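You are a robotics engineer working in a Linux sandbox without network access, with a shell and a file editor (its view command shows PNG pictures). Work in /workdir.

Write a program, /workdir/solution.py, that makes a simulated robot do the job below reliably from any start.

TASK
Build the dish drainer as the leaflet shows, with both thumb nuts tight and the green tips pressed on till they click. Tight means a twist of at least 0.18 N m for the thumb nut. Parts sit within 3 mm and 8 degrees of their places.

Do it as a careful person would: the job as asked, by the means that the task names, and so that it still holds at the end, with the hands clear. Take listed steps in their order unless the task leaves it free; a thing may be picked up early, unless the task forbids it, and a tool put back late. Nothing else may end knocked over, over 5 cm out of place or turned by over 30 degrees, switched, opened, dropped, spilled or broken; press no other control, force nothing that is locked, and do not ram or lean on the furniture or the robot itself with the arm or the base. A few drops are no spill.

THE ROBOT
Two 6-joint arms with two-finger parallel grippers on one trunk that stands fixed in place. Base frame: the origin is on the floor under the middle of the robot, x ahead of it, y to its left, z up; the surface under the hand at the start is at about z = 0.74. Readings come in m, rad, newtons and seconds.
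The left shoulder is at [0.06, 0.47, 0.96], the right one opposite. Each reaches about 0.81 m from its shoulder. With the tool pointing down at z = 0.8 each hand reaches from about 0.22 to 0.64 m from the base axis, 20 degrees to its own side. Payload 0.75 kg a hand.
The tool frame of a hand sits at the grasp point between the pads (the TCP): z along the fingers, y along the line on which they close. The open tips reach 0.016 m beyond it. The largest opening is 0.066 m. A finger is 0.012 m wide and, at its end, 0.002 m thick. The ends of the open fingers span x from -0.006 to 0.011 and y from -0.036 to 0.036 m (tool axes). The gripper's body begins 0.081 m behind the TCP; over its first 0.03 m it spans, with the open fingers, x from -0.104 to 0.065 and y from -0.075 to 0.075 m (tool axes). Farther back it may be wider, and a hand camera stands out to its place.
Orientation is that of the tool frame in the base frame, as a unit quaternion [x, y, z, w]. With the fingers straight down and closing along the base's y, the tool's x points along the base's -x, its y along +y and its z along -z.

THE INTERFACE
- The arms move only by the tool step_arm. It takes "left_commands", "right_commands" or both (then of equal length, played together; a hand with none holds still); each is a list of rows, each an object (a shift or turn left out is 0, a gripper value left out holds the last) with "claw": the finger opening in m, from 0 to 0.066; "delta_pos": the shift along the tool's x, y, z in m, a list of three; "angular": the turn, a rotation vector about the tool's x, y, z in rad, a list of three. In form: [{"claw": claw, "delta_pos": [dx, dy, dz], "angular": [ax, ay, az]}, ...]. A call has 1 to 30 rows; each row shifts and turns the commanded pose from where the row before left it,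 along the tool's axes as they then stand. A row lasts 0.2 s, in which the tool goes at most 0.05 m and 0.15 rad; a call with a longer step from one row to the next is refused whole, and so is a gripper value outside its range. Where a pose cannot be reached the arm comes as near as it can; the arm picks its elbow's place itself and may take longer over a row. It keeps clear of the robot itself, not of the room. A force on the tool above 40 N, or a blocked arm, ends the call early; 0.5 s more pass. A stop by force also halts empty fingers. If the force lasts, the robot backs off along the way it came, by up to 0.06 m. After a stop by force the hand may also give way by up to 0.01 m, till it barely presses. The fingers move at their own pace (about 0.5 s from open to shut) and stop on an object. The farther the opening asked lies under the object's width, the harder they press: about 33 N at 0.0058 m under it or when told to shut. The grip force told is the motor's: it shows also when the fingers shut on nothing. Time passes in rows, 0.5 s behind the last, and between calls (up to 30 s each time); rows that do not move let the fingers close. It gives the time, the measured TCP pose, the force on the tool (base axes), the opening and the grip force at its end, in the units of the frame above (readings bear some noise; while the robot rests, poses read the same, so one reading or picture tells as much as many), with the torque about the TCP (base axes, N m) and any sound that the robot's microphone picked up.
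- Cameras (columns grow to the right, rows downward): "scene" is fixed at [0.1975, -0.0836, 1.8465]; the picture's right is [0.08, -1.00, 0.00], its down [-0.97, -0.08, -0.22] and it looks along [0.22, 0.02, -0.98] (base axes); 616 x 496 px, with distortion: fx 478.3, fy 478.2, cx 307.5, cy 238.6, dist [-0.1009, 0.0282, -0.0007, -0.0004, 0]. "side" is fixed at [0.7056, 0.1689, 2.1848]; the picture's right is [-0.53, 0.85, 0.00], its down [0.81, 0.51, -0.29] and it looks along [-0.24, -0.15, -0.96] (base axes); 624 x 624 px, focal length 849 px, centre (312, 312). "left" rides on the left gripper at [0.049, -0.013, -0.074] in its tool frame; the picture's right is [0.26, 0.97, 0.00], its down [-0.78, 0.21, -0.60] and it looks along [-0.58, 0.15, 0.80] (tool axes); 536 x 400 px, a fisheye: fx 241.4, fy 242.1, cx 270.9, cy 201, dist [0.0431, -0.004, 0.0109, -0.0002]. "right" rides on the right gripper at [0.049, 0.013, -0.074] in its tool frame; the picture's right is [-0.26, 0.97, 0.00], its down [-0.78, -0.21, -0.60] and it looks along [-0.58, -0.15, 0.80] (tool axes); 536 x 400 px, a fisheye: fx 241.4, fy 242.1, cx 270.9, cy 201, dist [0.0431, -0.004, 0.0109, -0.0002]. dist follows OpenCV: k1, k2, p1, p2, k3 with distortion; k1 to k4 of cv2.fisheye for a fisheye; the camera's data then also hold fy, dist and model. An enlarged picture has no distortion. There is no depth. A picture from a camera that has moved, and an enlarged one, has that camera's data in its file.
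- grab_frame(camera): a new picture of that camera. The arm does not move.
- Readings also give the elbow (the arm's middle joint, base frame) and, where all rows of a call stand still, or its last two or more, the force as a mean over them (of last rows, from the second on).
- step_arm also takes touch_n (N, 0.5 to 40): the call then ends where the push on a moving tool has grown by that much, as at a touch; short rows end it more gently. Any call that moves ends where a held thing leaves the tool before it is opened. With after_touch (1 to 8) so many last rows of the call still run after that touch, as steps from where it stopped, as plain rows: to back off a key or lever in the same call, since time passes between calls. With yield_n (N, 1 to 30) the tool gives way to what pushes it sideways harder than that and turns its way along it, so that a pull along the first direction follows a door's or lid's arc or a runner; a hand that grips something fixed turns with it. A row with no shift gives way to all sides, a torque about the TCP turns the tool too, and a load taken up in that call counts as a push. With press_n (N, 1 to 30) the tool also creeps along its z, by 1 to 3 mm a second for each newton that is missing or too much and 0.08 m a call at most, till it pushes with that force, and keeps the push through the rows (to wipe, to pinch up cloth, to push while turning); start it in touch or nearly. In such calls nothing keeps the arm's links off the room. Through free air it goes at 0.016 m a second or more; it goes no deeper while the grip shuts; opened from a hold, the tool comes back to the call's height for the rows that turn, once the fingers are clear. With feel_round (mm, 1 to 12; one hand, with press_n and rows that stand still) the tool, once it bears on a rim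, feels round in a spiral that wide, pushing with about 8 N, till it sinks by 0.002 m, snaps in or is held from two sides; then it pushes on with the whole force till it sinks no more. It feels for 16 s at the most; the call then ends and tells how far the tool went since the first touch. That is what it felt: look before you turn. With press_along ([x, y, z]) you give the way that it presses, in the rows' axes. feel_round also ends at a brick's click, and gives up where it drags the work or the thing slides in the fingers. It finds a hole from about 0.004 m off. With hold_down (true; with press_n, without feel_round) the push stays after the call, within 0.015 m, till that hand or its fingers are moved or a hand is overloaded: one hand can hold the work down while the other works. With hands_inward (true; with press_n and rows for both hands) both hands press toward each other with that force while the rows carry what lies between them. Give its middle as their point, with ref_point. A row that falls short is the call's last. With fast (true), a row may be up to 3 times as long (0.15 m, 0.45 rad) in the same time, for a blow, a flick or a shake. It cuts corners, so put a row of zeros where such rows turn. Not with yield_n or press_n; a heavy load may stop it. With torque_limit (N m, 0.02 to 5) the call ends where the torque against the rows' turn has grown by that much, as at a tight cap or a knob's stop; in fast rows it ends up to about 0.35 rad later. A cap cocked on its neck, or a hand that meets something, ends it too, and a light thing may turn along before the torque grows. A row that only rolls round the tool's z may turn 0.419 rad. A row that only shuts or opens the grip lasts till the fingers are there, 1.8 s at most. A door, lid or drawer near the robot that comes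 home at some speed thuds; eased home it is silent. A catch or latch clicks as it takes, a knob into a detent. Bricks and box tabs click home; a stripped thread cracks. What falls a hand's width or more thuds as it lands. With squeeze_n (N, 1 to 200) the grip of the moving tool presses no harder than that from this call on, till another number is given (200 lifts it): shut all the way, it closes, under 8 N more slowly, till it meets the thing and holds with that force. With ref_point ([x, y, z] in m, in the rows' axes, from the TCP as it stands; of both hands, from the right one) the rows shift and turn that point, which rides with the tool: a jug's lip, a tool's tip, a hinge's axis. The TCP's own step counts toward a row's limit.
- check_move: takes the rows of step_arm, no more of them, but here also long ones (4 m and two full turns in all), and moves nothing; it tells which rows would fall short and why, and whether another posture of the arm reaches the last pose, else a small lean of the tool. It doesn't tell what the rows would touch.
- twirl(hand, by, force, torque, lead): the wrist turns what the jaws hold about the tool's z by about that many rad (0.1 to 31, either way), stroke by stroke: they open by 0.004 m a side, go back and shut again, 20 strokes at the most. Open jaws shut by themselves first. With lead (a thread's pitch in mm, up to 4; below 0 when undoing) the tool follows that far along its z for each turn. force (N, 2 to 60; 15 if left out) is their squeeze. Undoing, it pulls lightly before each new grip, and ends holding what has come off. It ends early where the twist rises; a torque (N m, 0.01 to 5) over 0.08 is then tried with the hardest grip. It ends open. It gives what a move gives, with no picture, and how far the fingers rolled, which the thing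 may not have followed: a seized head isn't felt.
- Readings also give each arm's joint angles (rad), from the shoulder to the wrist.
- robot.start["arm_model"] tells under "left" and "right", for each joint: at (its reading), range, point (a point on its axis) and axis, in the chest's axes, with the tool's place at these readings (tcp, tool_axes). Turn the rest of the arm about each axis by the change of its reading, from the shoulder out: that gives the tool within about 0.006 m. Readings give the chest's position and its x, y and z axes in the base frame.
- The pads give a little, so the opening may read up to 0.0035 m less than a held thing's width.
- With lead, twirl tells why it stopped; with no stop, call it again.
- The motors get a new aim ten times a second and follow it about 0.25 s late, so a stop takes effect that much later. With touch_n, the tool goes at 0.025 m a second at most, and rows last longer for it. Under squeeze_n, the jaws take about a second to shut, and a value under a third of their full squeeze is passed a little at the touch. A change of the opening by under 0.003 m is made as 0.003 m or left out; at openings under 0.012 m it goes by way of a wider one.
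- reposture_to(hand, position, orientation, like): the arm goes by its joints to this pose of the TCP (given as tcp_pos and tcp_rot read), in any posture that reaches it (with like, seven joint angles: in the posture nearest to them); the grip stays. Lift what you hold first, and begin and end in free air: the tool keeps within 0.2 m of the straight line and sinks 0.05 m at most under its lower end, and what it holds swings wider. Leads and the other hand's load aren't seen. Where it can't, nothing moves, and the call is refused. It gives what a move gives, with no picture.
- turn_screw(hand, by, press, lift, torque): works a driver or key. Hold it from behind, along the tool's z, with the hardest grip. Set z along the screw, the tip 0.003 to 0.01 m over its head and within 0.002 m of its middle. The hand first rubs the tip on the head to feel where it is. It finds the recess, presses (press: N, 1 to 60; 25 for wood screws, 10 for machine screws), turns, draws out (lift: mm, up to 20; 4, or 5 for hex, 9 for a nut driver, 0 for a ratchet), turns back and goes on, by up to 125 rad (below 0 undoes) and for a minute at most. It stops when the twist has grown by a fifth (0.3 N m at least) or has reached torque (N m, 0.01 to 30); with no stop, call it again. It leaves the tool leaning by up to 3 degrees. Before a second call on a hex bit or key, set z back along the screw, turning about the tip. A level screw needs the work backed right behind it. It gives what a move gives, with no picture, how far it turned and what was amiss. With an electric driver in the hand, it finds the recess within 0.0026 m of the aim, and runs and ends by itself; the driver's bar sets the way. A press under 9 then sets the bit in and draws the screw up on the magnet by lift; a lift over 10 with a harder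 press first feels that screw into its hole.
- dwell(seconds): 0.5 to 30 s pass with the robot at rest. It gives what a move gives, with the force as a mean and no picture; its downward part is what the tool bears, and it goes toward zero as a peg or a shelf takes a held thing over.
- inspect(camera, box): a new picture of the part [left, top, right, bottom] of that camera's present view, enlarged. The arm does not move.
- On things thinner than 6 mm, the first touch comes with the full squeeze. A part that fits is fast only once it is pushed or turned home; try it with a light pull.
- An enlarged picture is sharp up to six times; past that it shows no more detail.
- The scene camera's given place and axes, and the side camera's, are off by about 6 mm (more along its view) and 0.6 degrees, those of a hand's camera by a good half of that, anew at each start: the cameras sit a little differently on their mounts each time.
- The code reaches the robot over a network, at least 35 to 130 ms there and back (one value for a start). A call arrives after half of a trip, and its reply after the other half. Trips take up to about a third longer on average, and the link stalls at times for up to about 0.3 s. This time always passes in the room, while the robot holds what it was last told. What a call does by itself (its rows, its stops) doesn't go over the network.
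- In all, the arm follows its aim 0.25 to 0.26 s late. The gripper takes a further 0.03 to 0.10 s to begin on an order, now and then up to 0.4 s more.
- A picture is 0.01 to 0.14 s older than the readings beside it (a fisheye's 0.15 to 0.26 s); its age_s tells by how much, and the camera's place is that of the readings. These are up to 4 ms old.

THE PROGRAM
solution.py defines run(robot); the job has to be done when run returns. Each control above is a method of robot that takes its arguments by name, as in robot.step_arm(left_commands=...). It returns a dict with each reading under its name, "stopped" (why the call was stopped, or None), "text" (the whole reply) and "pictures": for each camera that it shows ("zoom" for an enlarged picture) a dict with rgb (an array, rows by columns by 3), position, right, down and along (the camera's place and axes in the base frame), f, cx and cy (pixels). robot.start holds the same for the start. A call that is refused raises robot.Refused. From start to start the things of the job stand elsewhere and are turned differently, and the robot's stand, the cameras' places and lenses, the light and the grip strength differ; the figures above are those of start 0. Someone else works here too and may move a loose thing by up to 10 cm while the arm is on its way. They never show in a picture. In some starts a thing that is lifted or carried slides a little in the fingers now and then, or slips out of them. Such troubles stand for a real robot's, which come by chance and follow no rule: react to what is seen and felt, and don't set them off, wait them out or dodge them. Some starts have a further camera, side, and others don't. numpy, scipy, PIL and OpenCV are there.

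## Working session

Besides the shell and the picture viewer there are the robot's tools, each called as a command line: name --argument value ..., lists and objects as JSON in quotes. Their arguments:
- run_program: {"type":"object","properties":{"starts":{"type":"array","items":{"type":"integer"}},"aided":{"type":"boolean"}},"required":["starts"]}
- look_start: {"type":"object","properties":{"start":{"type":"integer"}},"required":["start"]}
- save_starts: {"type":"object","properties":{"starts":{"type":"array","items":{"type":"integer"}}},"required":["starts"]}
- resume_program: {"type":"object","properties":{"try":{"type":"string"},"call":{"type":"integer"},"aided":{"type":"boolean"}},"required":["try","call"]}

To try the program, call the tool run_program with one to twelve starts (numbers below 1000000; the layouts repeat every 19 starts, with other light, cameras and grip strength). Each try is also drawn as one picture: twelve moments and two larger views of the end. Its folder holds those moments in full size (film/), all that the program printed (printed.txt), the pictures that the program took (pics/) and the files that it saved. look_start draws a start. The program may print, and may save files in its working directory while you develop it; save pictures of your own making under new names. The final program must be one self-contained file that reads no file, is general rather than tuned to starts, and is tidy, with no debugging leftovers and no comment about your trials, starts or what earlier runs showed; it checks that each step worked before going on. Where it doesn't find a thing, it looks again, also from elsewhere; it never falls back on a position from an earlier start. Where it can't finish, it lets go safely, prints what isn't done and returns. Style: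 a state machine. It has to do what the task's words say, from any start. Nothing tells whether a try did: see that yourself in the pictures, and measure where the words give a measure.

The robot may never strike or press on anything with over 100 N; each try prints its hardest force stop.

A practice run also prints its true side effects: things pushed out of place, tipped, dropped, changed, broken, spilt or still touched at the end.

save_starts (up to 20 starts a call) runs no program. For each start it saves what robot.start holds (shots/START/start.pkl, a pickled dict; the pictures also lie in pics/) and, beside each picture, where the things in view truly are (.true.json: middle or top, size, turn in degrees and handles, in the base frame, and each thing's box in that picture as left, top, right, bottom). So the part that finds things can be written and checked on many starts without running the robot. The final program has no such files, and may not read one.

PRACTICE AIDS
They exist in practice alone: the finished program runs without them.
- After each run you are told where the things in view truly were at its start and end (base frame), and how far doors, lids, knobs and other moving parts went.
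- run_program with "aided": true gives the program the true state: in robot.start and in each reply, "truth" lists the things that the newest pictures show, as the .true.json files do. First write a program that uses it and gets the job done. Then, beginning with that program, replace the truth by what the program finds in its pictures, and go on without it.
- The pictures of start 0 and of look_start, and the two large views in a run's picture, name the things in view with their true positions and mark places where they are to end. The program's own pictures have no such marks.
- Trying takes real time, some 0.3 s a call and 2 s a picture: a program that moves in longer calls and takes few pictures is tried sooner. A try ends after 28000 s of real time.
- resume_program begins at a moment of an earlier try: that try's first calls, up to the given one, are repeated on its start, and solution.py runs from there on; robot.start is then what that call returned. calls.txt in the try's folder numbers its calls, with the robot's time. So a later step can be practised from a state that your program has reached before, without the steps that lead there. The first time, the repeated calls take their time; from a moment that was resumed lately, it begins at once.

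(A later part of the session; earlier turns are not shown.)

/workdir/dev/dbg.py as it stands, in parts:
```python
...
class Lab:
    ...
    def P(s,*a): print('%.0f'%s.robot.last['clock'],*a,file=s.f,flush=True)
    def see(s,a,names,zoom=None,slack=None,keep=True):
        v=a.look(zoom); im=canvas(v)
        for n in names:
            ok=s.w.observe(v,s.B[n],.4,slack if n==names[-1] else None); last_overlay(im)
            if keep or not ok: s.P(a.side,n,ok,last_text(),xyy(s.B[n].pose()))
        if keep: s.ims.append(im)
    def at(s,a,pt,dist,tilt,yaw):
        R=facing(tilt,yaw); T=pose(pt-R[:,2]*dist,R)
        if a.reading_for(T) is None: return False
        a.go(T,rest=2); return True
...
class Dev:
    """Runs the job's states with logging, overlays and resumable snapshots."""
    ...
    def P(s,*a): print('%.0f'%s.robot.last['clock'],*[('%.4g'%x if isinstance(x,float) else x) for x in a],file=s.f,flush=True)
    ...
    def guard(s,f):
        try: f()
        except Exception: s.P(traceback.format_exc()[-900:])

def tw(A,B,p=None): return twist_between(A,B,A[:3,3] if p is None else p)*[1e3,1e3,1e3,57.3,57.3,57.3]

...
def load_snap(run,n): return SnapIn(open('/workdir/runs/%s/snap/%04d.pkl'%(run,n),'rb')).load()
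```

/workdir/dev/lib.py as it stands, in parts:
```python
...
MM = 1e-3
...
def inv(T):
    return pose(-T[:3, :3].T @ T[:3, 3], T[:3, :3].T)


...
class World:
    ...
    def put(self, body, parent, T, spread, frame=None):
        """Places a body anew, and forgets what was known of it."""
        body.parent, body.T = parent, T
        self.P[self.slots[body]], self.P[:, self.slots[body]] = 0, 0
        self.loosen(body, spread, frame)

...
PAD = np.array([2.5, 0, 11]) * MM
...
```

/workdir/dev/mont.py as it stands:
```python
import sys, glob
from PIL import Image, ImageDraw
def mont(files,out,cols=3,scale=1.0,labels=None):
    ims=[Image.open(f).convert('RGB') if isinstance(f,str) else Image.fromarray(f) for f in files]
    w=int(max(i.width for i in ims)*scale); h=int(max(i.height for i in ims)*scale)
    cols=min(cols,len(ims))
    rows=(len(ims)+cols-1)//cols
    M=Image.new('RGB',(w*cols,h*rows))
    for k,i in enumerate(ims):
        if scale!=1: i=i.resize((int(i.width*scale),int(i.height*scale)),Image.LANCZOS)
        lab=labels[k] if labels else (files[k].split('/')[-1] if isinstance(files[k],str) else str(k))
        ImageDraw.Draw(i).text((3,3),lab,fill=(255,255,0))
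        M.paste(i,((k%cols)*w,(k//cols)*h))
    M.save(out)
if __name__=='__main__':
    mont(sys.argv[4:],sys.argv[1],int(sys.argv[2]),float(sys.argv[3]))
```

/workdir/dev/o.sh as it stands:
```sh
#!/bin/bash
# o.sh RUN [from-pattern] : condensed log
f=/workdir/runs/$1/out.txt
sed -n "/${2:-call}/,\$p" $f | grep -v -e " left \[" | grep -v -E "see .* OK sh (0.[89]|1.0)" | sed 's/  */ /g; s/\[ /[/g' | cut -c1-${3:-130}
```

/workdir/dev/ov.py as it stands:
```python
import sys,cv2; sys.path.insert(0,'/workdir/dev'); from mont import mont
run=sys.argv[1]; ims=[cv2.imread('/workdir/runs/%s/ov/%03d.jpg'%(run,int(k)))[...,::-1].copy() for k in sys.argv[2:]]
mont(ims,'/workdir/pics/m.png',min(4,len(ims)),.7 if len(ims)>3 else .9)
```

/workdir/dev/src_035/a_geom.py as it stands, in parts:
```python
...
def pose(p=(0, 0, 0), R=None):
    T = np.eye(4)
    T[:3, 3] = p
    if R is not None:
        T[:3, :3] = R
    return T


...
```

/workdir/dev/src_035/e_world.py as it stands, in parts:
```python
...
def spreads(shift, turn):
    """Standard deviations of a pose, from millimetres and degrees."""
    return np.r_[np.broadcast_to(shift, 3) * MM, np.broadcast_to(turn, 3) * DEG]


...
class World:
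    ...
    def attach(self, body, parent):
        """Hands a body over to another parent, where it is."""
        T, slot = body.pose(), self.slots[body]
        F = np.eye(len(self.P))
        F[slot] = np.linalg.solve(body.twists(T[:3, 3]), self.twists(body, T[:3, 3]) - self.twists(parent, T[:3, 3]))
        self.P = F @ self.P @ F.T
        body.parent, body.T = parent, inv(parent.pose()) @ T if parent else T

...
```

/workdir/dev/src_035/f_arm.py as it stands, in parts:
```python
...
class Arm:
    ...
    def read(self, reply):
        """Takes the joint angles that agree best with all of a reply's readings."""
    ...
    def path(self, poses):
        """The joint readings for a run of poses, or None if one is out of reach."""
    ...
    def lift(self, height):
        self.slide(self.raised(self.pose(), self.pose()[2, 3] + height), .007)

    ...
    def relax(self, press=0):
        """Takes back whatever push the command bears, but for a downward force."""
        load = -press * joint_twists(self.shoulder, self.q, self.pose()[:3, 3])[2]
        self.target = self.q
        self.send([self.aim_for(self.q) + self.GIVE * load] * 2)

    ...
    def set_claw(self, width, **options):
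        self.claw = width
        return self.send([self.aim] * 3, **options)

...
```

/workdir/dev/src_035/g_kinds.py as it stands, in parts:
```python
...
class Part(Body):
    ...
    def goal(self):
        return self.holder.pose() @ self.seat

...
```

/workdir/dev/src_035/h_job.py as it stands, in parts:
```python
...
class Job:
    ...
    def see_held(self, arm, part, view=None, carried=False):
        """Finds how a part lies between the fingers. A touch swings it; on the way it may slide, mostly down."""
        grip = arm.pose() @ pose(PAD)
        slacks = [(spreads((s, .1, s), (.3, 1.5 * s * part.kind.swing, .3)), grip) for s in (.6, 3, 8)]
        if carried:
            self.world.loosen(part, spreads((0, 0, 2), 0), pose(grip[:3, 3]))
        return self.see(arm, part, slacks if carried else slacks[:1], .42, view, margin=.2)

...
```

```bash
cd /workdir; grep -E "== call.*let_go hoop" runs/035_start51/out.txt runs/035_start40/out.txt runs/035_start45/out.txt; dev/o.sh 035_start47 "fetch thumb" 140 | head -70
```

```text
runs/035_start51/out.txt:767 == call 403 let_go hoop
runs/035_start51/out.txt:802 == call 426 let_go hoop
runs/035_start51/out.txt:838 == call 449 let_go hoop
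runs/035_start51/out.txt:873 == call 472 let_go hoop
runs/035_start51/out.txt:909 == call 495 let_go hoop
runs/035_start40/out.txt:792 == call 411 let_go hoop
runs/035_start40/out.txt:828 == call 434 let_go hoop
runs/035_start40/out.txt:865 == call 457 let_go hoop
runs/035_start40/out.txt:906 == call 486 let_go hoop
runs/035_start40/out.txt:943 == call 509 let_go hoop
runs/035_start40/out.txt:980 == call 532 let_go hoop
runs/035_start45/out.txt:784 == call 405 let_go hoop
runs/035_start45/out.txt:824 == call 428 let_go hoop
runs/035_start45/out.txt:863 == call 451 let_go hoop
runs/035_start45/out.txt:899 == call 474 let_go hoop
runs/035_start45/out.txt:935 == call 497 let_go hoop
237 == call 130 fetch thumb nut
237 relay right base [336.8 2.12 765.06] [0. -0. 1.]
237 grasp right [-0.26 0.97 22. ] 0 28
244 see 051 r thumb nut OK sh 0.78 d [-0.5 0. -0.2] [0.1 -0.3 0. ] k0 [0.78 0.8 ]
248 at [-0.46 0.15 -0.71 -0.07 0.18 -0.11]
251 see 052 r thumb nut OK sh 0.75 d [0.7 0.7 -0.1] [-0.3 0.9 -0.5]
251 held [-0.33 0.18 -1.2 -0.22 -0.32 -1.05] 26.6 32.8
251 == call 137 carry thumb nut
251 == call 137 set_down thumb nut
257 see 054 r thumb nut OK sh 0.75 d [-0.2 -0.5 0.5] [0. -0.4 0.4]
260 set [-0.59 1.52 -0.01 0.2 0.19 0.06]
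265 == call 143 fetch thumb nut
277 see 055 l thumb nut OK sh 0.72 d [1.6 1.6 1.7] [0.1 -2.5 3.3] k0 [0.72 0.75]
281 at [1.99 0.8 -0.05 0.1 -0.09 0.13]
285 see 056 l thumb nut OK sh 0.55 d [2.1 0.2 1.6] [-0.2 -0.5 0.1] k0 [0.55 0.56]
285 held [-0.33 0.27 1.46 0.38 -0.35 0.54] 26.8 33.3
285 == call 151 carry thumb nut
285 == call 151 start_nut thumb nut
288 see 058 l post OK sh 0.74 d [0.5 0.1 0.5] [0.1 0.1 0.1] k0 [0.74 0.74]
298 on [1.5 -0.59 -3.56] 0
298 == call 160 turn_nut thumb nut
302 stroke 5.672 [-0.99 -2.26 4.55] 2.597 26.6 False
303 == call 162 regrip_nut thumb nut
308 see 061 l thumb nut OK sh 0.76 d [0.7 -0.6 0. ] [-0.1 -0.1 0.5] k0 [0.76 0.78]
308 regrip [-0.76 0.21 142.45] [-1.89 -3.34 0.99]
312 == call 168 turn_nut thumb nut
317 stroke 4.845 [0.67 -1.59 4.82] 2.592 26.8 False
318 == call 170 regrip_nut thumb nut
323 regrip [-0.44 0.3 141.81] [0.86 -1.67 1.3 ]
327 == call 176 turn_nut thumb nut
331 stroke 4.017 [0.23 1.19 4.06] 2.597 26.8 False
332 == call 178 regrip_nut thumb nut
337 regrip [-0.65 0.24 140.72] [0.61 -1.23 1.64]
341 == call 184 turn_nut thumb nut
345 stroke 3.19 [1.27 2.05 4.44] 2.597 27 False
346 == call 186 regrip_nut thumb nut
350 see 064 l thumb nut OK sh 0.78 d [0.6 -0.2 0.4] [-0.3 -0.5 0.6] k0 [0.78 0.81]
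350 regrip [-0.25 0.47 139.86] [0.39 -0.12 0.61]
355 == call 192 turn_nut thumb nut
359 stroke 2.362 [0.92 -0.15 4.6 ] 2.597 26.8 False
360 == call 194 regrip_nut thumb nut
365 see 065 l thumb nut OK sh 0.79 d [-0.1 -0.1 0.3] [0.3 -0.3 0.2] k0 [0.79 0.79]
365 regrip [0.09 -0.06 139.09] [0.45 -1.87 5.8 ]
369 == call 200 turn_nut thumb nut
379 stroke 1.534 [2.71 0.42 2.43] 2.594 26.6 False
380 == call 203 regrip_nut thumb nut
385 regrip [-0.32 0.11 138.26] [1.62 -0.08 3.52]
389 == call 209 turn_nut thumb nut
399 stroke 0.7068 [0.63 -0.29 0.27] 2.591 26.8 False
400 == call 212 regrip_nut thumb nut
405 regrip [0.33 0.17 137.2 ] [0.53 -2.01 3.26]
409 == call 218 turn_nut thumb nut
413 TEXT step_arm ['stopped in row 16 (left hand): the torque grew by the amount asked; the commanded pose is now the measured one']
413 stroke 0 [-1.32 0.62 0.28] -0.8969 26.8 True
417 TEXT step_arm ['stopped in row 9 (left hand): the torque grew by the amount asked; the commanded pose is now the measured one']
417 tight [-1.1 0.77 -1.01] -0.6688 26.8
419 pressed [0.08 0.31 -1.78] [5.6 -5.6 4.6]
419 == call 221 let_go thumb nut
423 == call 224 check thumb nut
423 see 068 l base OK sh 0.76 d [-1. 1.1 0.1] [-0. -0.1 -0.1] k0 [0.76 0.78]
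423 seated [0.19 0.46 -0.02 -0.32 -0.26 -0.05]
423 == call 226 choose thumb nut
423 == call 226 fetch thumb nut
432 grasp right [-0.26 0.97 22. ] 0 28
435 see 070 r thumb nut NO sh 0.12 d [-1.1 0.5 0.3] [0. 0.6 0.8] k0 [0.12 0.12]
435 SETBACK fetch the thumb nut is not where it was
435 == call 231 recover thumb nut
440 == call 234 search thumb nut
443 see 071 r tray OK sh 0.75 d [-0.1 -0.4 0.1] [0. -0. 0.] k0 [0.75 0.75]
443 see 072 r thumb nut NO sh 0.20 d [-0.2 0.1 -0.2] [0. -0.2 -0.1] k0 [0.2 0.16]
```

View /workdir/runs/035_start47/film.png

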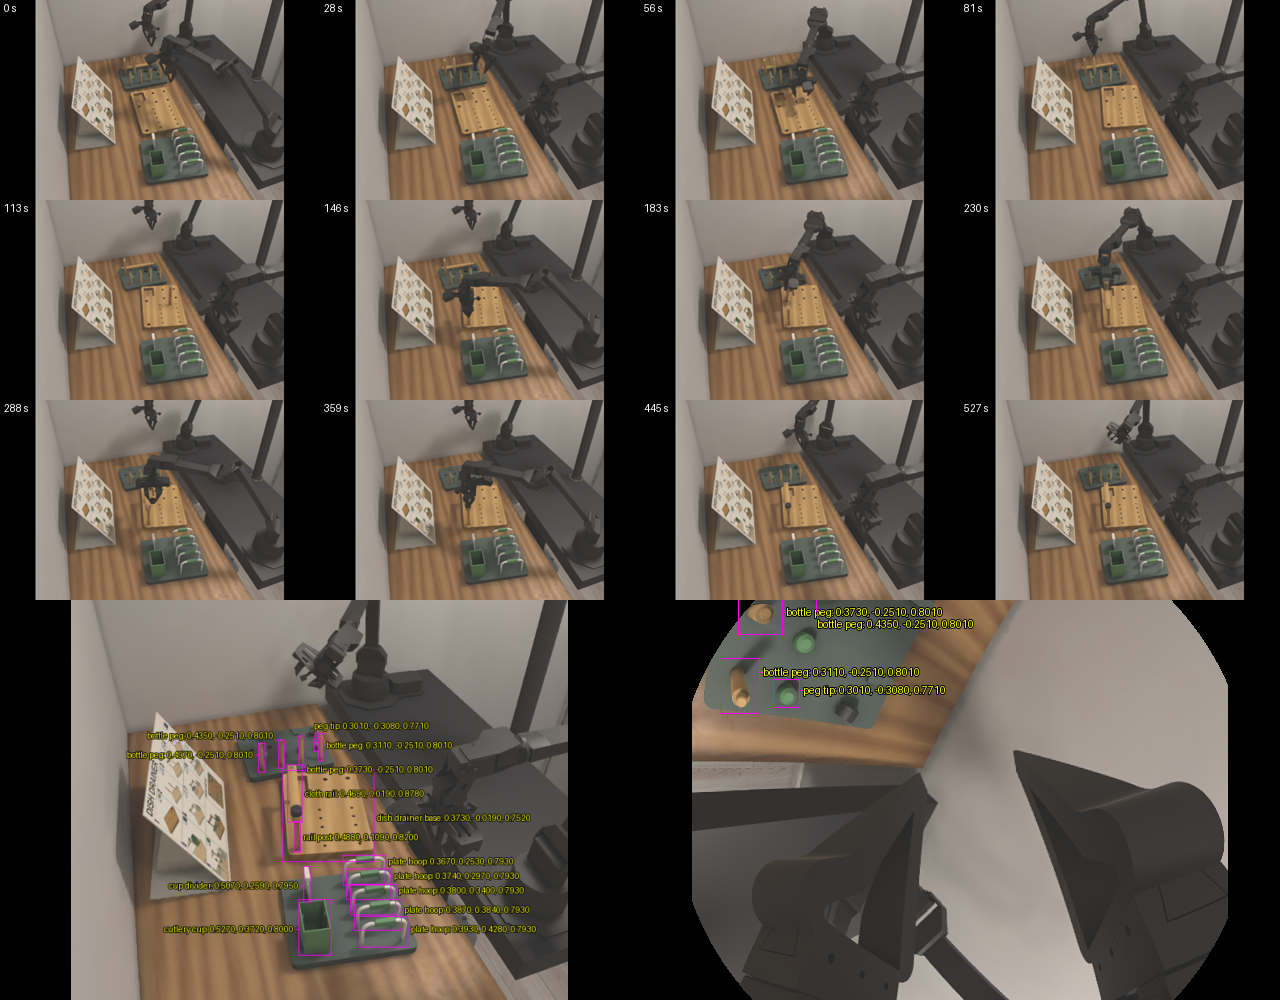

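```bash
cd /workdir; sed -n '/^443 /,$p' runs/035_start47/out.txt | sed 's/  */ /g; s/\[ /[/g' | cut -c1-130 | head -64
```

```text
443 see 071 r tray OK sh 0.75 d [-0.1 -0.4 0.1] [0. -0. 0.] k0 [0.75 0.75]
443 see 072 r thumb nut NO sh 0.20 d [-0.2 0.1 -0.2] [0. -0.2 -0.1] k0 [0.2 0.16]
445 see 073 r tray OK sh 0.75 d [0. 0.1 0. ] [-0. 0. 0.] k0 [0.75 0.76]
445 see 074 r thumb nut NO sh 0.15 d [-0. 0.4 0.2] [0.2 -0. -0.1] k0 [0.15 0.18]
448 see 075 r tray OK sh 0.79 d [-0.1 -0.1 0.1] [-0. 0. 0.] k0 [0.79 0.79]
448 sighting 0.9688 [297. -385. 779.] [0.01 -0.01 -1. ]
448 see 076 r thumb nut OK sh 0.91 d [-0.2 -0.3 1.4] [-0.1 2.5 -4. ]
448 == call 244 choose thumb nut
448 == call 244 fetch thumb nut
448 relay right tray [306.16 -387.15 774.18] [-0.97 0.25 0. ]
448 grasp right [9.55 -0. 2.99] 135 28
456 see 077 r thumb nut OK sh 0.70 d [-0.3 -0.7 0.2] [-0.4 -0.5 -4. ] k0 [0.7 0.7]
461 at [-0.68 0.06 1.33 -0.18 0.26 0.07]
465 see 078 r thumb nut OK sh 0.72 d [0.7 0. -0.1] [0.1 0.4 -0.6]
465 held [-1.35 0.46 0.66 -0.13 -0.05 -0.79] 26.8 33.6
465 == call 251 carry thumb nut
465 == call 251 set_down thumb nut
471 see 079 r tray OK sh 0.91 d [0.4 0.3 -0.2] [-0.2 -0.1 0. ]
471 see 080 r thumb nut OK sh 0.73 d [-0.2 -0.1 -0. ] [0. 0. 0.3]
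474 set [0.39 -1.36 0.26 -0.29 -0.18 -0.14]
478 == call 257 fetch thumb nut
478 relay right base [337.03 1.84 764.99] [0. 0. 1.]
478 grasp right [5.81 -1.56 18.55] 45 28
483 see 081 r thumb nut OK sh 0.55 d [4.4 -0.5 1.1] [-0. 0.2 0. ] k0 [0.55 0.49]
488 at [20.1 -19.3 68.64 -11.43 2.64 -10.23]
488 SETBACK fetch the fingers did not get round the thumb nut
488 == call 261 recover thumb nut
493 == call 264 search thumb nut
500 see 082 r tray OK sh 0.90 d [0.1 -0.1 -0.3] [0. 0. 0.]
500 see 083 r thumb nut OK sh 0.79 d [-0.7 1.6 -7.7] [-2.4 -0.2 0.4] k1 [0.71 0.79]
500 == call 267 choose thumb nut
500 == call 267 fetch thumb nut
500 relay right base [336.99 1.83 764.98] [0. 0. 1.]
500 grasp right [7.58 -0. 17.36] 55 28
508 see 084 r thumb nut NO sh 0.39 d [1.5 -0.8 0.8] [0.3 1.3 0.2] k0 [0.39 0.42]
508 SETBACK fetch the thumb nut is not where it was
508 == call 270 recover thumb nut
514 == call 273 search thumb nut
515 see 085 r tray OK sh 1.00 d [-0.7 -3.2 1. ] [0.3 0.1 0.4]
515 see 086 r thumb nut NO none k0 [0. 0.]
515 SETBACK search the right hand found no free way
515 == call 276 recover thumb nut
519 == call 278 search thumb nut
519 SETBACK search the right hand found no free way
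519 == call 278 recover thumb nut
521 == call 280 search thumb nut
521 SETBACK search the right hand found no free way
521 == call 280 recover thumb nut
523 == call 282 search thumb nut
523 SETBACK search the right hand found no free way
523 == call 282 recover thumb nut
526 == call 284 search thumb nut
526 SETBACK search the right hand found no free way
526 == call 284 give_up thumb nut
526 == call 284 finish thumb nut
527 SETBACK finish the right hand found no free way
527 == call 285 None thumb nut
```

```bash
cd /workdir; cat > /tmp/q.py <<'EOF'
import sys; sys.path.insert(0,'/workdir/dev')
from dbg import *
for n in (257,261,264,267,270,273,276,278,285):
    j,s=load_snap('035_start47',n); a=j.arms['right']; print(n,s,'q',a.q,'aim',a.aim,'p',(a.pose()[:3,3]*1e3).round(),'z',a.pose()[:3,2],a.synced)
EOF
python3 /tmp/q.py; python3 dev/ov.py 035_start47 76 77 78 80 81 83 84 85; sed -n '258,280p' runs/035_start47/calls.txt | cut -c1-160
```

```text
257 fetch q [ 0.21  0.55  1.89  0.14  1.52 -2.63] aim [ 0.21  0.54  1.89  0.14  1.52 -2.64] p [ 305. -384.  818.] z [-0.73  0.01 -0.68] True
261 recover q [ 0.83  0.06  2.69 -1.35  0.87 -0.81] aim [ 0.92  0.35  2.82 -2.01  0.81  0.03] p [ 309. -415.  844.] z [ 0.6  -0.44 -0.67] True
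264 search q [ 0.72 -0.03  2.15 -1.02  1.64 -1.63] aim [ 0.76 -0.14  2.43 -1.03  1.28 -1.43] p [ 351. -438. 1017.] z [ 0.3  -0.85 -0.43] True
267 fetch q [ 0.71 -0.27  2.11 -0.07  1.57  0.9 ] aim [ 0.66 -0.48  2.45  0.03  1.25  0.63] p [ 230. -336.  992.] z [-0.16 -0.19 -0.97] True
270 recover q [ 0.84  0.03  2.45 -0.92  1.14 -1.44] aim [ 0.93  0.08  2.66 -1.2   0.79 -1.02] p [ 309. -405.  883.] z [ 0.4  -0.61 -0.69] True
273 search q [ 0.7   0.15  1.84 -0.96  1.93 -1.92] aim [ 0.76 -0.03  2.15 -0.88  1.59 -1.76] p [ 364. -413. 1051.] z [ 0.08 -0.93 -0.37] True
276 recover q [ 0.65  0.31  1.55 -1.14  2.19 -2.12] aim [ 0.68 -0.48  2.45  0.03  1.25  0.65] p [ 394. -403. 1106.] z [-0.07 -0.98 -0.2 ] True
278 recover q [ 0.89  0.17  1.72 -0.7   1.81 -3.05] aim [ 0.65  0.29  1.54 -1.15  2.19 -2.13] p [ 345. -308. 1022.] z [ 0.19 -0.73 -0.66] True
285 None q [ 0.91  0.17  1.73 -0.69  1.81 -3.05] aim [ 0.9   0.15  1.71 -0.7   1.81 -3.06] p [ 341. -305. 1020.] z [ 0.19 -0.72 -0.67] True
258 483.4 s step_arm
259 483.5 s inspect
260 485.8 s step_arm
261 488.2 s step_arm
262 489.2 s step_arm
263 490.6 s step_arm
264 493.4 s step_arm
265 499.7 s step_arm
266 499.8 s grab_frame
267 500.0 s inspect
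268 506.9 s step_arm
269 508.4 s step_arm
270 508.5 s inspect
271 509.6 s step_arm
272 511.1 s step_arm
273 513.9 s step_arm
274 515.2 s step_arm
275 515.3 s grab_frame
276 515.4 s inspect
277 516.5 s step_arm
278 519.4 s step_arm
279 520.5 s step_arm
280 521.3 s step_arm
```

View /workdir/pics/m.png

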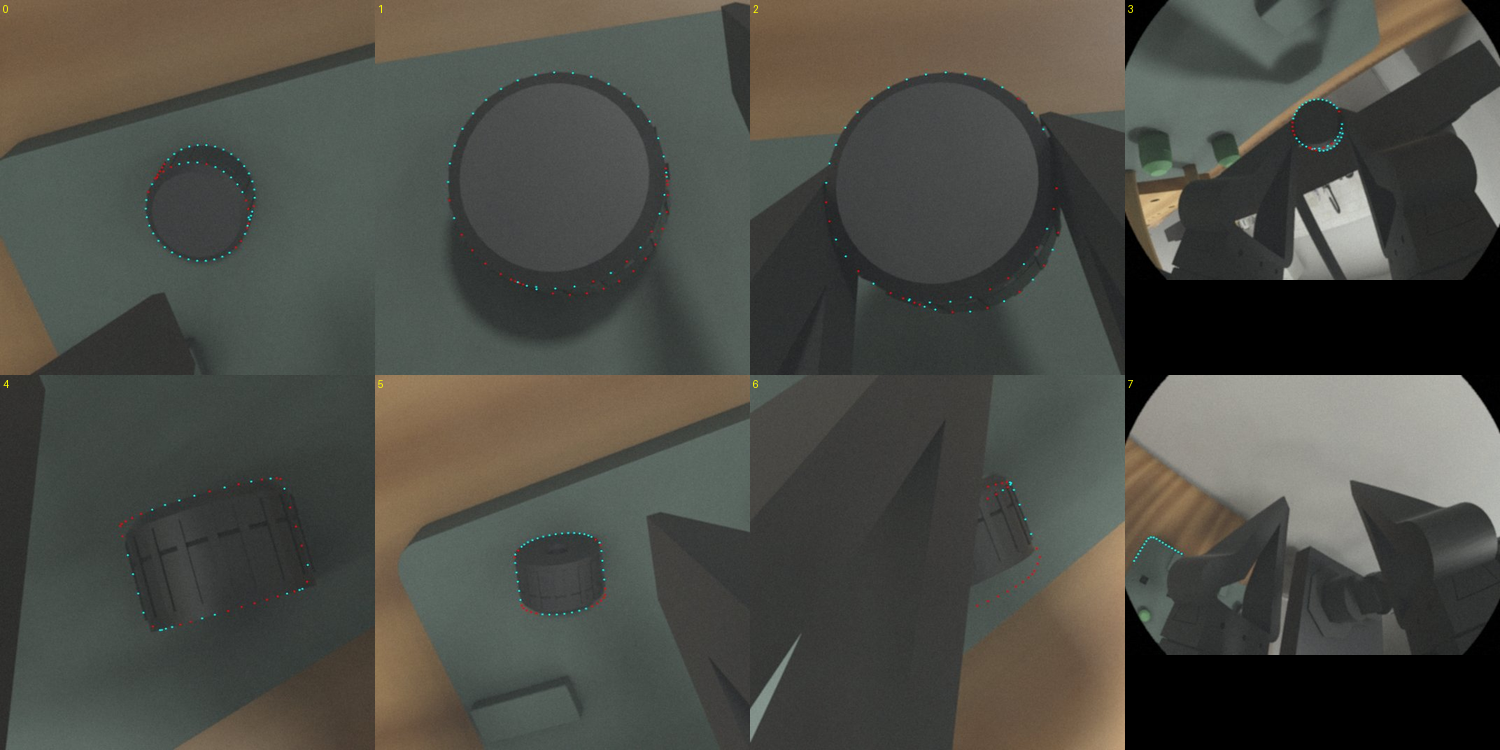

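```bash
cd /workdir; for s in 41 48 49; do echo "--- $s"; grep -B5 -A22 "SETBACK.*left the tool" runs/035_start$s/out.txt | sed 's/  */ /g; s/\[ /[/g' | grep -v -E "TEXT|see .* OK sh (0.[89]|1.0)" | cut -c1-100; done | head -120
```

```text
--- 41
683 held [-0.06 0.1 0.77 0. -0.07 0.02] 55.1 32.7
683 == call 366 carry cup
683 == call 366 set_down cup
685 SETBACK set_down stopped in row 6 (left hand): the held thing left the tool; the commanded pose 
685 == call 367 recover cup
689 == call 370 search cup
696 see 104 l cup NO sh 0.11 d [-0.6 1.6 -0. ] [0.3 0.1 0.4] k0 [0.11 0.1 ]
699 see 105 l tray OK sh 0.76 d [-0.2 -0.1 -0.2] [0. -0. -0.] k0 [0.76 0.77]
699 == call 378 choose cup
699 == call 378 fetch cup
699 relay left base [320.66 0.89 765.63] [0. 0. 1.]
699 grasp left [2.5 0. 79. ] 0 55.8
708 at [-0.51 1.04 0.01 0.25 -0.08 0.07]
711 held [-1.14 0.03 0.53 -0.16 -0.19 0.05] 55.1 33.1
711 == call 385 carry cup
711 == call 385 set_down cup
722 set [0.81 0.54 -0.46 0.12 -0.19 0.08]
726 == call 392 fetch cup
732 grasp right [-1.53 0. 79.18] 5 55.8
--
998 == call 555 fetch hoop
998 grasp left [0. 2.5 99. ] 0 12
1006 at [-1.34 0.93 0.09 0.11 0.24 0.12]
1010 SETBACK fetch stopped in row 8 (left hand): the held thing left the tool; the commanded pose is
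1010 == call 561 recover hoop
1015 == call 565 search hoop
1021 see 181 l hoop NO sh 0.02 d [1.1 0.2 0. ] [0.1 -0.5 0.4] k0 [0.02 0.05]
1023 see 182 l tray NO sh 0.41 d [0.1 -0.1 0. ] [0. 0. 0.] k0 [0.41 0.42 0.42 0.42]
1023 see 183 l hoop NO sh 0.05 d [-1.7 -0.7 -0.3] [-0.4 1.2 0.3] k0 [0.05 0.06]
1026 see 184 l tray NO sh 0.44 d [0.1 -0. 0.1] [0. 0. 0.] k0 [0.44 0.45 0.45 0.44]
1037 see 185 l tray NO sh 0.43 d [0.4 0.2 -0.1] [-0. 0. 0.1] k0 [0.43 0.44 0.43 0.43]
1037 sighting 0.6239 [368. 374. 763.] [-0. -1. 0.01]
1037 == call 580 choose hoop
1037 == call 580 fetch hoop
1037 grasp left [-10.44 45. 70.36] 55 8
1049 see 187 l hoop NO sh 0.12 d [-0.9 -1.2 0.9] [0. -0.1 0. ] k0 [0.12 0.16]
1049 SETBACK fetch the hoop is not where it was
1049 == call 582 recover hoop
1053 == call 585 search hoop
1057 see 188 l tray NO sh 0.35 d [1. -0.3 -0.1] [0. 0.1 0. ] k0 [0.35 0.35 0.35 0.34]
1057 see 189 l hoop NO sh 0.08 d [2.5 -2.8 0.9] [1.5 0.5 1.3] k0 [0.08 0.08]
1060 see 190 l tray NO sh 0.40 d [0. -0.2 0. ] [0. 0. -0.] k0 [0.4 0.4 0.4 0.4]
1060 see 191 l hoop NO sh 0.04 d [0.2 -0.1 -0.1] [-0.1 -0.3 0.5] k0 [0.04 0.05]
--- 48
657 held [2.49 -0.04 0.31 -0.19 0.5 0.45] 3 20.8
657 == call 359 carry divider
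657 == call 359 hand_over divider
663 SETBACK hand_over stopped in row 24 (left hand): the held thing left the tool; the commanded pos
663 == call 360 recover divider
668 == call 364 search divider
683 see 101 r divider NO sh 0.18 d [1.9 11.7 7.5] [10.2 -2.8 -4.7] k1 [0.09 0.18]
693 see 103 l divider NO sh 0.21 d [0.7 1.4 -0.2] [0.6 -0.8 0.5] k0 [0.21 0.27]
747 see 108 l tray OK sh 0.70 d [-1. 0.1 -0.3] [-0. -0.1 -0. ] k0 [0.7 0.71]
775 see 111 l tray OK sh 0.78 d [0.8 0.4 0. ] [-0. 0.1 0. ] k0 [0.78 0.78]
820 see 115 l tray OK sh 0.70 d [1.6 0.3 1.1] [-0.1 0.1 0. ] k0 [0.7 0.71]
820 sighting 0.491 [386. 621. 742.] [1. -0.02 0.04]
820 see 116 l divider NO sh 0.40 d [-0.3 -0.5 -0.3] [0.5 -0.4 -0.2]
820 sighting 0.4506 [403. 621. 742.] [1. -0.01 0.03]
820 see 117 l divider NO sh 0.43 d [0.3 -0.8 1.2] [0.8 -0.7 -0.5]
--- 49
571 relay left base [327.2 -2.35 765.01] [-0. 0. 1.]
579 grasp left [2.5 0. 79. ] 0 55.8
587 at [0.81 0.76 -1.01 -0.14 0.01 0.02]
591 SETBACK fetch stopped in row 6 (left hand): the held thing left the tool; the commanded pose is 
591 == call 320 recover cup
596 == call 324 search cup
603 see 086 l cup NO sh 0.29 d [4.8 -13.8 -1.1] [-8.3 -0.5 -2. ] k1 [0.15 0.29]
606 see 087 l tray OK sh 0.76 d [-0.2 -0.1 -0. ] [0. -0. -0.] k0 [0.76 0.75]
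606 == call 332 choose cup
606 == call 332 fetch cup
606 relay left base [326.94 -2.12 765.25] [-0. 0. 1.]
606 grasp left [2.5 0. 79. ] 0 55.8
614 at [-0.8 0.2 0.79 -0.05 -0.02 -0.04]
618 held [-0.35 -0.32 1.19 -0.47 -0.08 -0.13] 55.4 25.1
618 == call 339 carry cup
618 == call 339 set_down cup
628 set [0.25 -0.49 -0.64 -0.01 0.08 -0.02]
633 == call 346 fetch cup
638 grasp right [-1.53 0. 79.18] 5 55.8
```

```bash
cd /workdir; python3 dev/ov.py 035_start41 182 184 185 186 187 188; cp pics/m.png pics/m1.png; python3 dev/ov.py 035_start48 100 101 102 103 104 105 106 107; sed -n '/^1060 /,$p' runs/035_start41/out.txt | sed 's/  */ /g; s/\[ /[/g' | cut -c1-100 | head -16
```

```text
1060 see 190 l tray NO sh 0.40 d [0. -0.2 0. ] [0. 0. -0.] k0 [0.4 0.4 0.4 0.4]
1060 see 191 l hoop NO sh 0.04 d [0.2 -0.1 -0.1] [-0.1 -0.3 0.5] k0 [0.04 0.05]
1064 see 192 l tray OK sh 1.00 d [-0.1 0. -0.1] [0. 0. -0.]
1075 see 193 l tray OK sh 0.82 d [0.4 0.2 -0.2] [-0.1 0. 0. ]
1075 sighting 0.8049 [417. 327. 763.] [0.22 -0.97 0. ]
1075 see 194 l hoop OK sh 0.97 d [0.2 1. 0.6] [-0.2 0.3 -0. ]
1075 == call 598 choose hoop
1075 == call 598 fetch hoop
1075 relay left tray [451.29 236.97 762.93] [-0.47 0.88 0.02]
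1075 grasp left [-14.5 -45. 62.5] 90 8
1086 see 195 l hoop OK sh 0.84 d [-2.1 -0.2 -2.2] [0. -0.7 -0.1]
1090 at [-0.63 1.59 -0.81 0.25 0.19 0.06]
1094 see 196 l hoop OK sh 0.89 d [0.6 -0.4 -0.8] [-1. 0.3 0.4]
1094 held [-0.45 -0.2 -0.77 -0.58 -1.05 0.33] 6.5 33.2
1094 == call 605 carry hoop
1094 == call 605 set_down hoop
```

View /workdir/pics/m1.png

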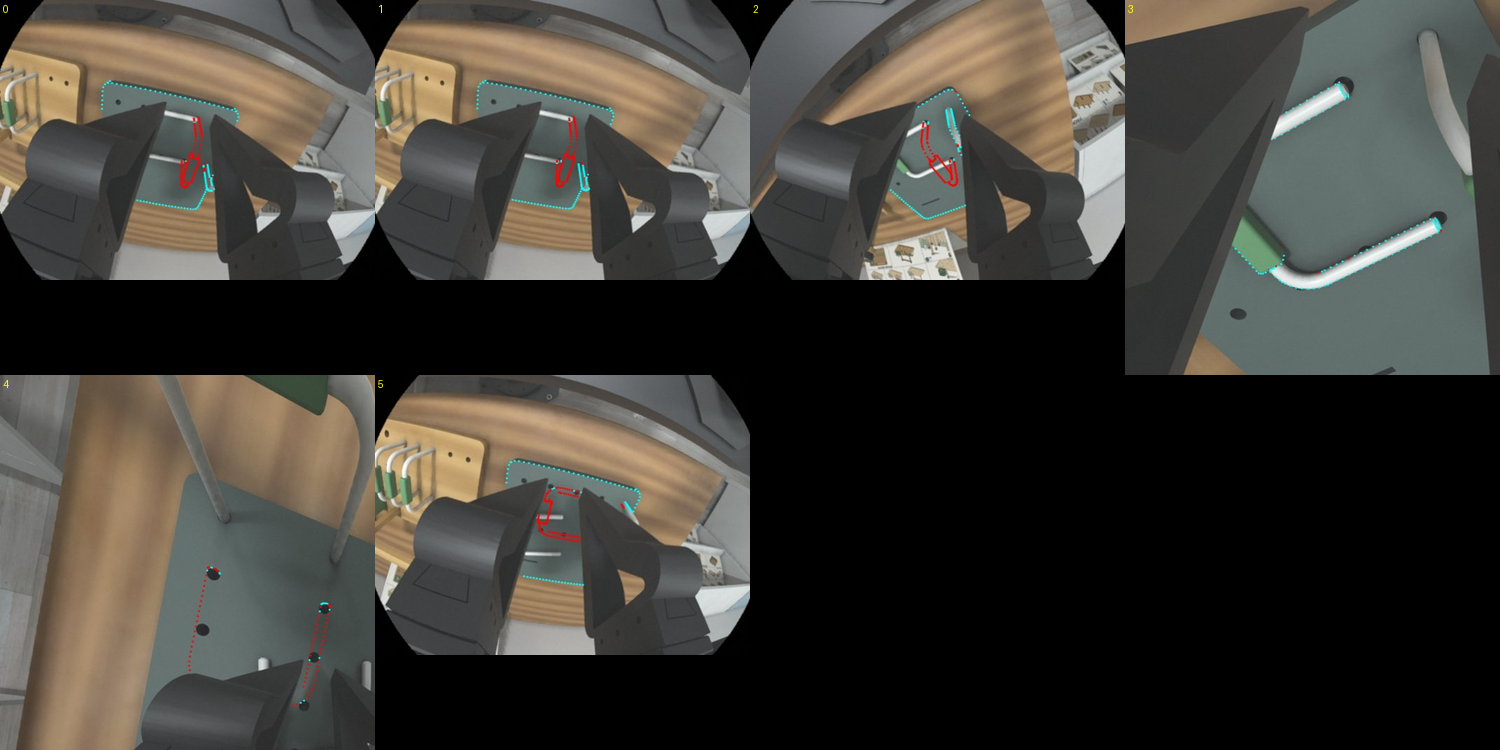

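View /workdir/pics/m.png

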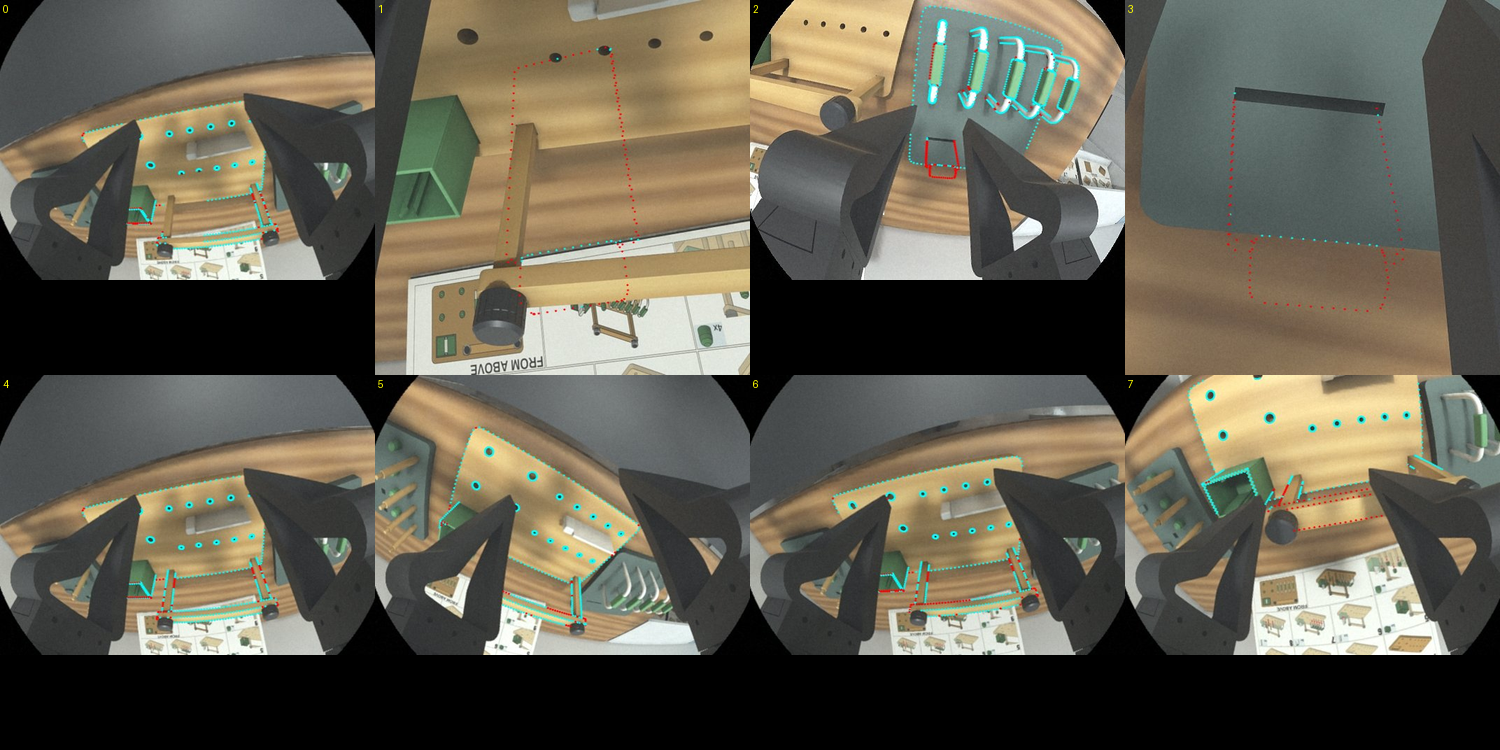

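```bash
cd /workdir; sed -n '/^1094 /,$p' runs/035_start41/out.txt | sed 's/  */ /g; s/\[ /[/g' | grep -E "relay|grasp|SETBACK|set \[|fetch" | cut -c1-100 | head -32;  grep "fetch hoop" runs/035_start41/out.txt | sed -n 7p
```

```text
1104 set [1.15 0.35 -0.72 0.27 -0.04 -0.28]
1109 == call 612 fetch hoop
1109 relay left tray [451.41 236.74 763.03] [-0.47 0.88 0.02]
1109 grasp left [-13.36 45. 66.17] 75 8
1123 set [0.48 1.11 -0.26 0.26 -0.15 0.15]
1128 == call 625 fetch hoop
1128 relay left tray [451.3 236.75 762.93] [-0.47 0.88 0.02]
1128 grasp left [-13.36 45. 66.17] 75 8
1142 set [0.7 0.29 -0.93 0.03 -0.03 -0.05]
1146 == call 638 fetch hoop
1146 relay left tray [451.27 236.78 762.91] [-0.47 0.88 0.02]
1146 grasp left [-13.36 45. 66.17] 75 8
1161 set [1.08 0.87 -0.18 0.23 -0.09 0.1 ]
1165 == call 651 fetch hoop
1165 relay left tray [451.26 236.82 762.9 ] [-0.47 0.88 0.02]
1165 grasp left [-13.36 45. 66.17] 75 8
1180 set [0.7 -0.27 -0.37 0.06 -0.18 0.06]
1184 == call 664 fetch hoop
1184 relay left tray [451.25 236.8 762.89] [-0.47 0.88 0.02]
1184 grasp left [-13.36 45. 66.17] 75 8
1198 set [-0.34 0.88 -1.18 0.11 -0.1 0.2 ]
1202 == call 677 fetch hoop
1202 relay left tray [451.24 236.81 762.88] [-0.47 0.88 0.02]
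1202 grasp left [-13.36 45. 66.17] 75 8
1217 set [1.92 -0.5 0.22 0.18 -0.24 -0.2 ]
1222 == call 690 fetch hoop
1222 relay left tray [451.26 236.83 762.88] [-0.47 0.88 0.02]
1222 grasp left [-13.36 45. 66.17] 75 8
1236 set [0.14 0.44 -0.84 0.14 -0.27 0.07]
1240 == call 703 fetch hoop
1240 SETBACK fetch no hand has a way to hold the hoop
1250 == call 709 fetch hoop
1075 == call 598 fetch hoop
```

```bash
cd /workdir; cat > solution.py <<'EOF'
import sys; sys.path.insert(0,'/workdir/dev')
from dbg import *
def run(robot):
    d=Dev(robot,resume=('035_start51',403)); d.guard(lambda: body(d))
def body(d):
    j=d.job; p=j.part; arm=p.parent; G=p.goal()
    def rep(tag,look=True):
        if look:
            if p.parent is arm: j.see_held(arm,p)
            else: j.see(arm,p,[(),(spreads((1,1,1),(1,5,1)),)],.4,margin=.05)
        d.P(tag,'hand',(at(inv(G)@arm.pose(),PAD)*1e3).round(2),'hoop',tw(np.eye(4),inv(G)@p.pose()).round(2),arm.width*1e3,arm.force)
    rep('start'); arm.relax(); rep('relaxed')
    j.world.put(p,p.holder,p.seat,spreads((.6,.6,2),1))
    arm.set_claw(min(arm.width+17*MM,.066)); rep('opened')
    for k in range(3):
        arm.lift(.011); rep('lift')
EOF
```

```text
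(no output)
```

resume_program --try "035_start51" --call 403

```text
start 51: the program ran to its end; ended at 775 s after 11 calls; force stops 0; side effects: none; picture: runs/036_start51/film.png
truly, at the start (base frame, m): dish drainer base middle [0.436, 0.008, 0.752], turned -93.0 degrees; plate hoop middle [0.368, 0.415, 0.793], turned -90.0 degrees; plate hoop middle [0.368, 0.371, 0.793], turned -90.0 degrees; plate hoop middle [0.368, 0.327, 0.793], turned -90.0 degrees; plate hoop middle [0.368, 0.283, 0.793], turned -90.0 degrees; plate hoop middle [0.368, 0.239, 0.793], turned -90.0 degrees; bottle peg middle [0.329, -0.238, 0.801], turned -97.0 degrees; bottle peg middle [0.391, -0.245, 0.801], turned -97.0 degrees; bottle peg middle [0.452, -0.253, 0.801], turned -97.0 degrees; bottle peg middle [0.514, -0.26, 0.801], turned -97.0 degrees; rail post middle [0.509, -0.375, 0.818], turned -97.0 degrees; rail post middle [0.45, -0.368, 0.818], turned -97.0 degrees; cloth rail middle [0.403, -0.423, 0.774], turned -7.0 degrees; cutlery cup middle [0.508, 0.38, 0.8], turned -90.0 degrees; cup divider middle [0.505, 0.265, 0.795], turned 0.0 degrees; peg tip middle [0.312, -0.294, 0.771], turned -97.0 degrees
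truly, at the end (base frame, m): dish drainer base middle [0.369, -0.016, 0.752], turned -103.0 degrees; plate hoop middle [0.368, 0.415, 0.793], turned -90.0 degrees; plate hoop middle [0.368, 0.371, 0.793], turned -90.0 degrees; plate hoop middle [0.368, 0.327, 0.793], turned -90.0 degrees; plate hoop middle [0.368, 0.283, 0.793], turned -90.0 degrees; plate hoop middle [0.34, -0.007, 0.795], turned -103.0 degrees; bottle peg middle [0.329, -0.238, 0.801], turned -97.0 degrees; bottle peg middle [0.391, -0.245, 0.801], turned -97.0 degrees; bottle peg middle [0.452, -0.253, 0.801], turned -97.0 degrees; bottle peg middle [0.514, -0.26, 0.801], turned -97.0 degrees; rail post middle [0.445, -0.069, 0.82], turned -16.0 degrees; rail post middle [0.485, 0.112, 0.82], turned 75.0 degrees; cloth rail middle [0.466, 0.022, 0.878], turned 77.0 degrees; cutlery cup middle [0.41, -0.142, 0.787], turned -103.0 degrees; cup divider middle [0.41, -0.142, 0.802], turned -102.0 degrees; peg tip middle [0.312, -0.294, 0.771], turned -97.0 degrees
```

```bash
cd /workdir; cat runs/036_start51/out.txt | sed 's/  */ /g; s/\[ /[/g'; python3 dev/ov.py 036_start51 0 1 2 3
```

```text
767 see 000 l hoop OK sh 0.92 d [0. 0. 0.] [-0. 0. 0.]
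767 start hand [-0.78 -0.49 89.55] hoop [-0.71 -0.52 -0.61 0.07 -0.05 0.02] 10.9 [-0.3 -0.2 5.3]
768 see 001 l hoop OK sh 0.92 d [0. -0. 0.] [0. 0. 0.]
768 relaxed hand [-0.67 -0.35 89.57] hoop [-0.57 -0.36 -0.6 0.08 -0.07 0.03] 10.9 [3.4 -5.5 0.1]
769 see 002 l hoop OK sh 0.93 d [-3.1 -1.3 -0.1] [-1. 2.7 2.1]
769 opened hand [-0.46 -0.25 89.81] hoop [-0.29 -0.11 -0.52 0.05 3.52 -0.07] 27.9 [3. -5.6 -0.7]
771 see 003 l hoop OK sh 0.93 d [-0. -0. -0.1] [0.1 -0. -0.1]
771 lift hand [-1.56 -1.3 100.2 ] hoop [-0.25 -0.17 -0.52 0.02 3.46 -0.04] 27.9 [-3.3 4.1 -1.4]
773 see 004 l hoop OK sh 0.93 d [0.9 -0.3 0. ] [0.1 0.1 0.1]
773 lift hand [-1.66 -1.97 111.87] hoop [-0.32 -0.12 -0.59 0.01 3.46 -0.04] 27.9 [-1.6 3.5 -1.6]
775 see 005 l hoop OK sh 0.91 d [-0.8 0.4 -0.2] [-0. -0.1 -0.1]
775 lift hand [-2.19 -2.51 123.73] hoop [-0.18 -0.1 -0.44 0.01 3.45 -0.02] 27.9 [3.4 -6.2 0.6]
```

View /workdir/pics/m.png

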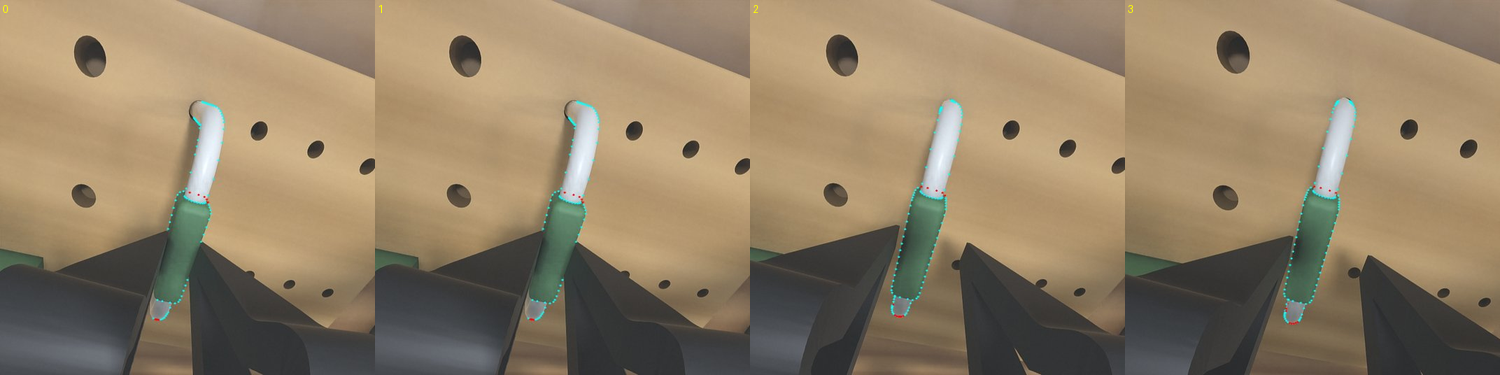

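```bash
cd /workdir; python3 - <<'EOF'
s=open('solution.py').read()
s=s.replace("""    arm.set_claw(min(arm.width+17*MM,.066)); rep('opened')
    for k in range(3):
        arm.lift(.011); rep('lift')
""","""    w=arm.width
    arm.set_claw(w+4*MM); rep('eased')
    arm.set_claw(w+17*MM); rep('opened')
    for k in range(3):
        j.world.attach(p,arm)
        arm.set_claw(0); arm.relax(press=3); rep('shut')
        arm.relax(); j.world.put(p,p.holder,p.seat,spreads((.6,.6,2),1))
        arm.set_claw(w+17*MM); rep('opened at once')
""")
open('solution.py','w').write(s)
EOF
```

```text
(no output)
```

resume_program --try "035_start51" --call 403

```text
start 51: the program ran to its end; ended at 786 s after 25 calls; force stops 0; side effects: none; picture: runs/037_start51/film.png
truly, at the start (base frame, m): dish drainer base middle [0.436, 0.008, 0.752], turned -93.0 degrees; plate hoop middle [0.368, 0.415, 0.793], turned -90.0 degrees; plate hoop middle [0.368, 0.371, 0.793], turned -90.0 degrees; plate hoop middle [0.368, 0.327, 0.793], turned -90.0 degrees; plate hoop middle [0.368, 0.283, 0.793], turned -90.0 degrees; plate hoop middle [0.368, 0.239, 0.793], turned -90.0 degrees; bottle peg middle [0.329, -0.238, 0.801], turned -97.0 degrees; bottle peg middle [0.391, -0.245, 0.801], turned -97.0 degrees; bottle peg middle [0.452, -0.253, 0.801], turned -97.0 degrees; bottle peg middle [0.514, -0.26, 0.801], turned -97.0 degrees; rail post middle [0.509, -0.375, 0.818], turned -97.0 degrees; rail post middle [0.45, -0.368, 0.818], turned -97.0 degrees; cloth rail middle [0.403, -0.423, 0.774], turned -7.0 degrees; cutlery cup middle [0.508, 0.38, 0.8], turned -90.0 degrees; cup divider middle [0.505, 0.265, 0.795], turned 0.0 degrees; peg tip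 middle [0.312, -0.294, 0.771], turned -97.0 degrees
truly, at the end (base frame, m): dish drainer base middle [0.369, -0.016, 0.752], turned -103.0 degrees; plate hoop middle [0.368, 0.415, 0.793], turned -90.0 degrees; plate hoop middle [0.368, 0.371, 0.793], turned -90.0 degrees; plate hoop middle [0.368, 0.327, 0.793], turned -90.0 degrees; plate hoop middle [0.368, 0.283, 0.793], turned -90.0 degrees; plate hoop middle [0.34, -0.005, 0.795], turned -103.0 degrees; bottle peg middle [0.329, -0.238, 0.801], turned -97.0 degrees; bottle peg middle [0.391, -0.245, 0.801], turned -97.0 degrees; bottle peg middle [0.452, -0.253, 0.801], turned -97.0 degrees; bottle peg middle [0.514, -0.26, 0.801], turned -97.0 degrees; rail post middle [0.445, -0.069, 0.82], turned -16.0 degrees; rail post middle [0.485, 0.112, 0.82], turned 75.0 degrees; cloth rail middle [0.466, 0.022, 0.878], turned 77.0 degrees; cutlery cup middle [0.41, -0.142, 0.787], turned -103.0 degrees; cup divider middle [0.41, -0.142, 0.802], turned -102.0 degrees; peg tip middle [0.312, -0.294, 0.771], turned -97.0 degrees
```

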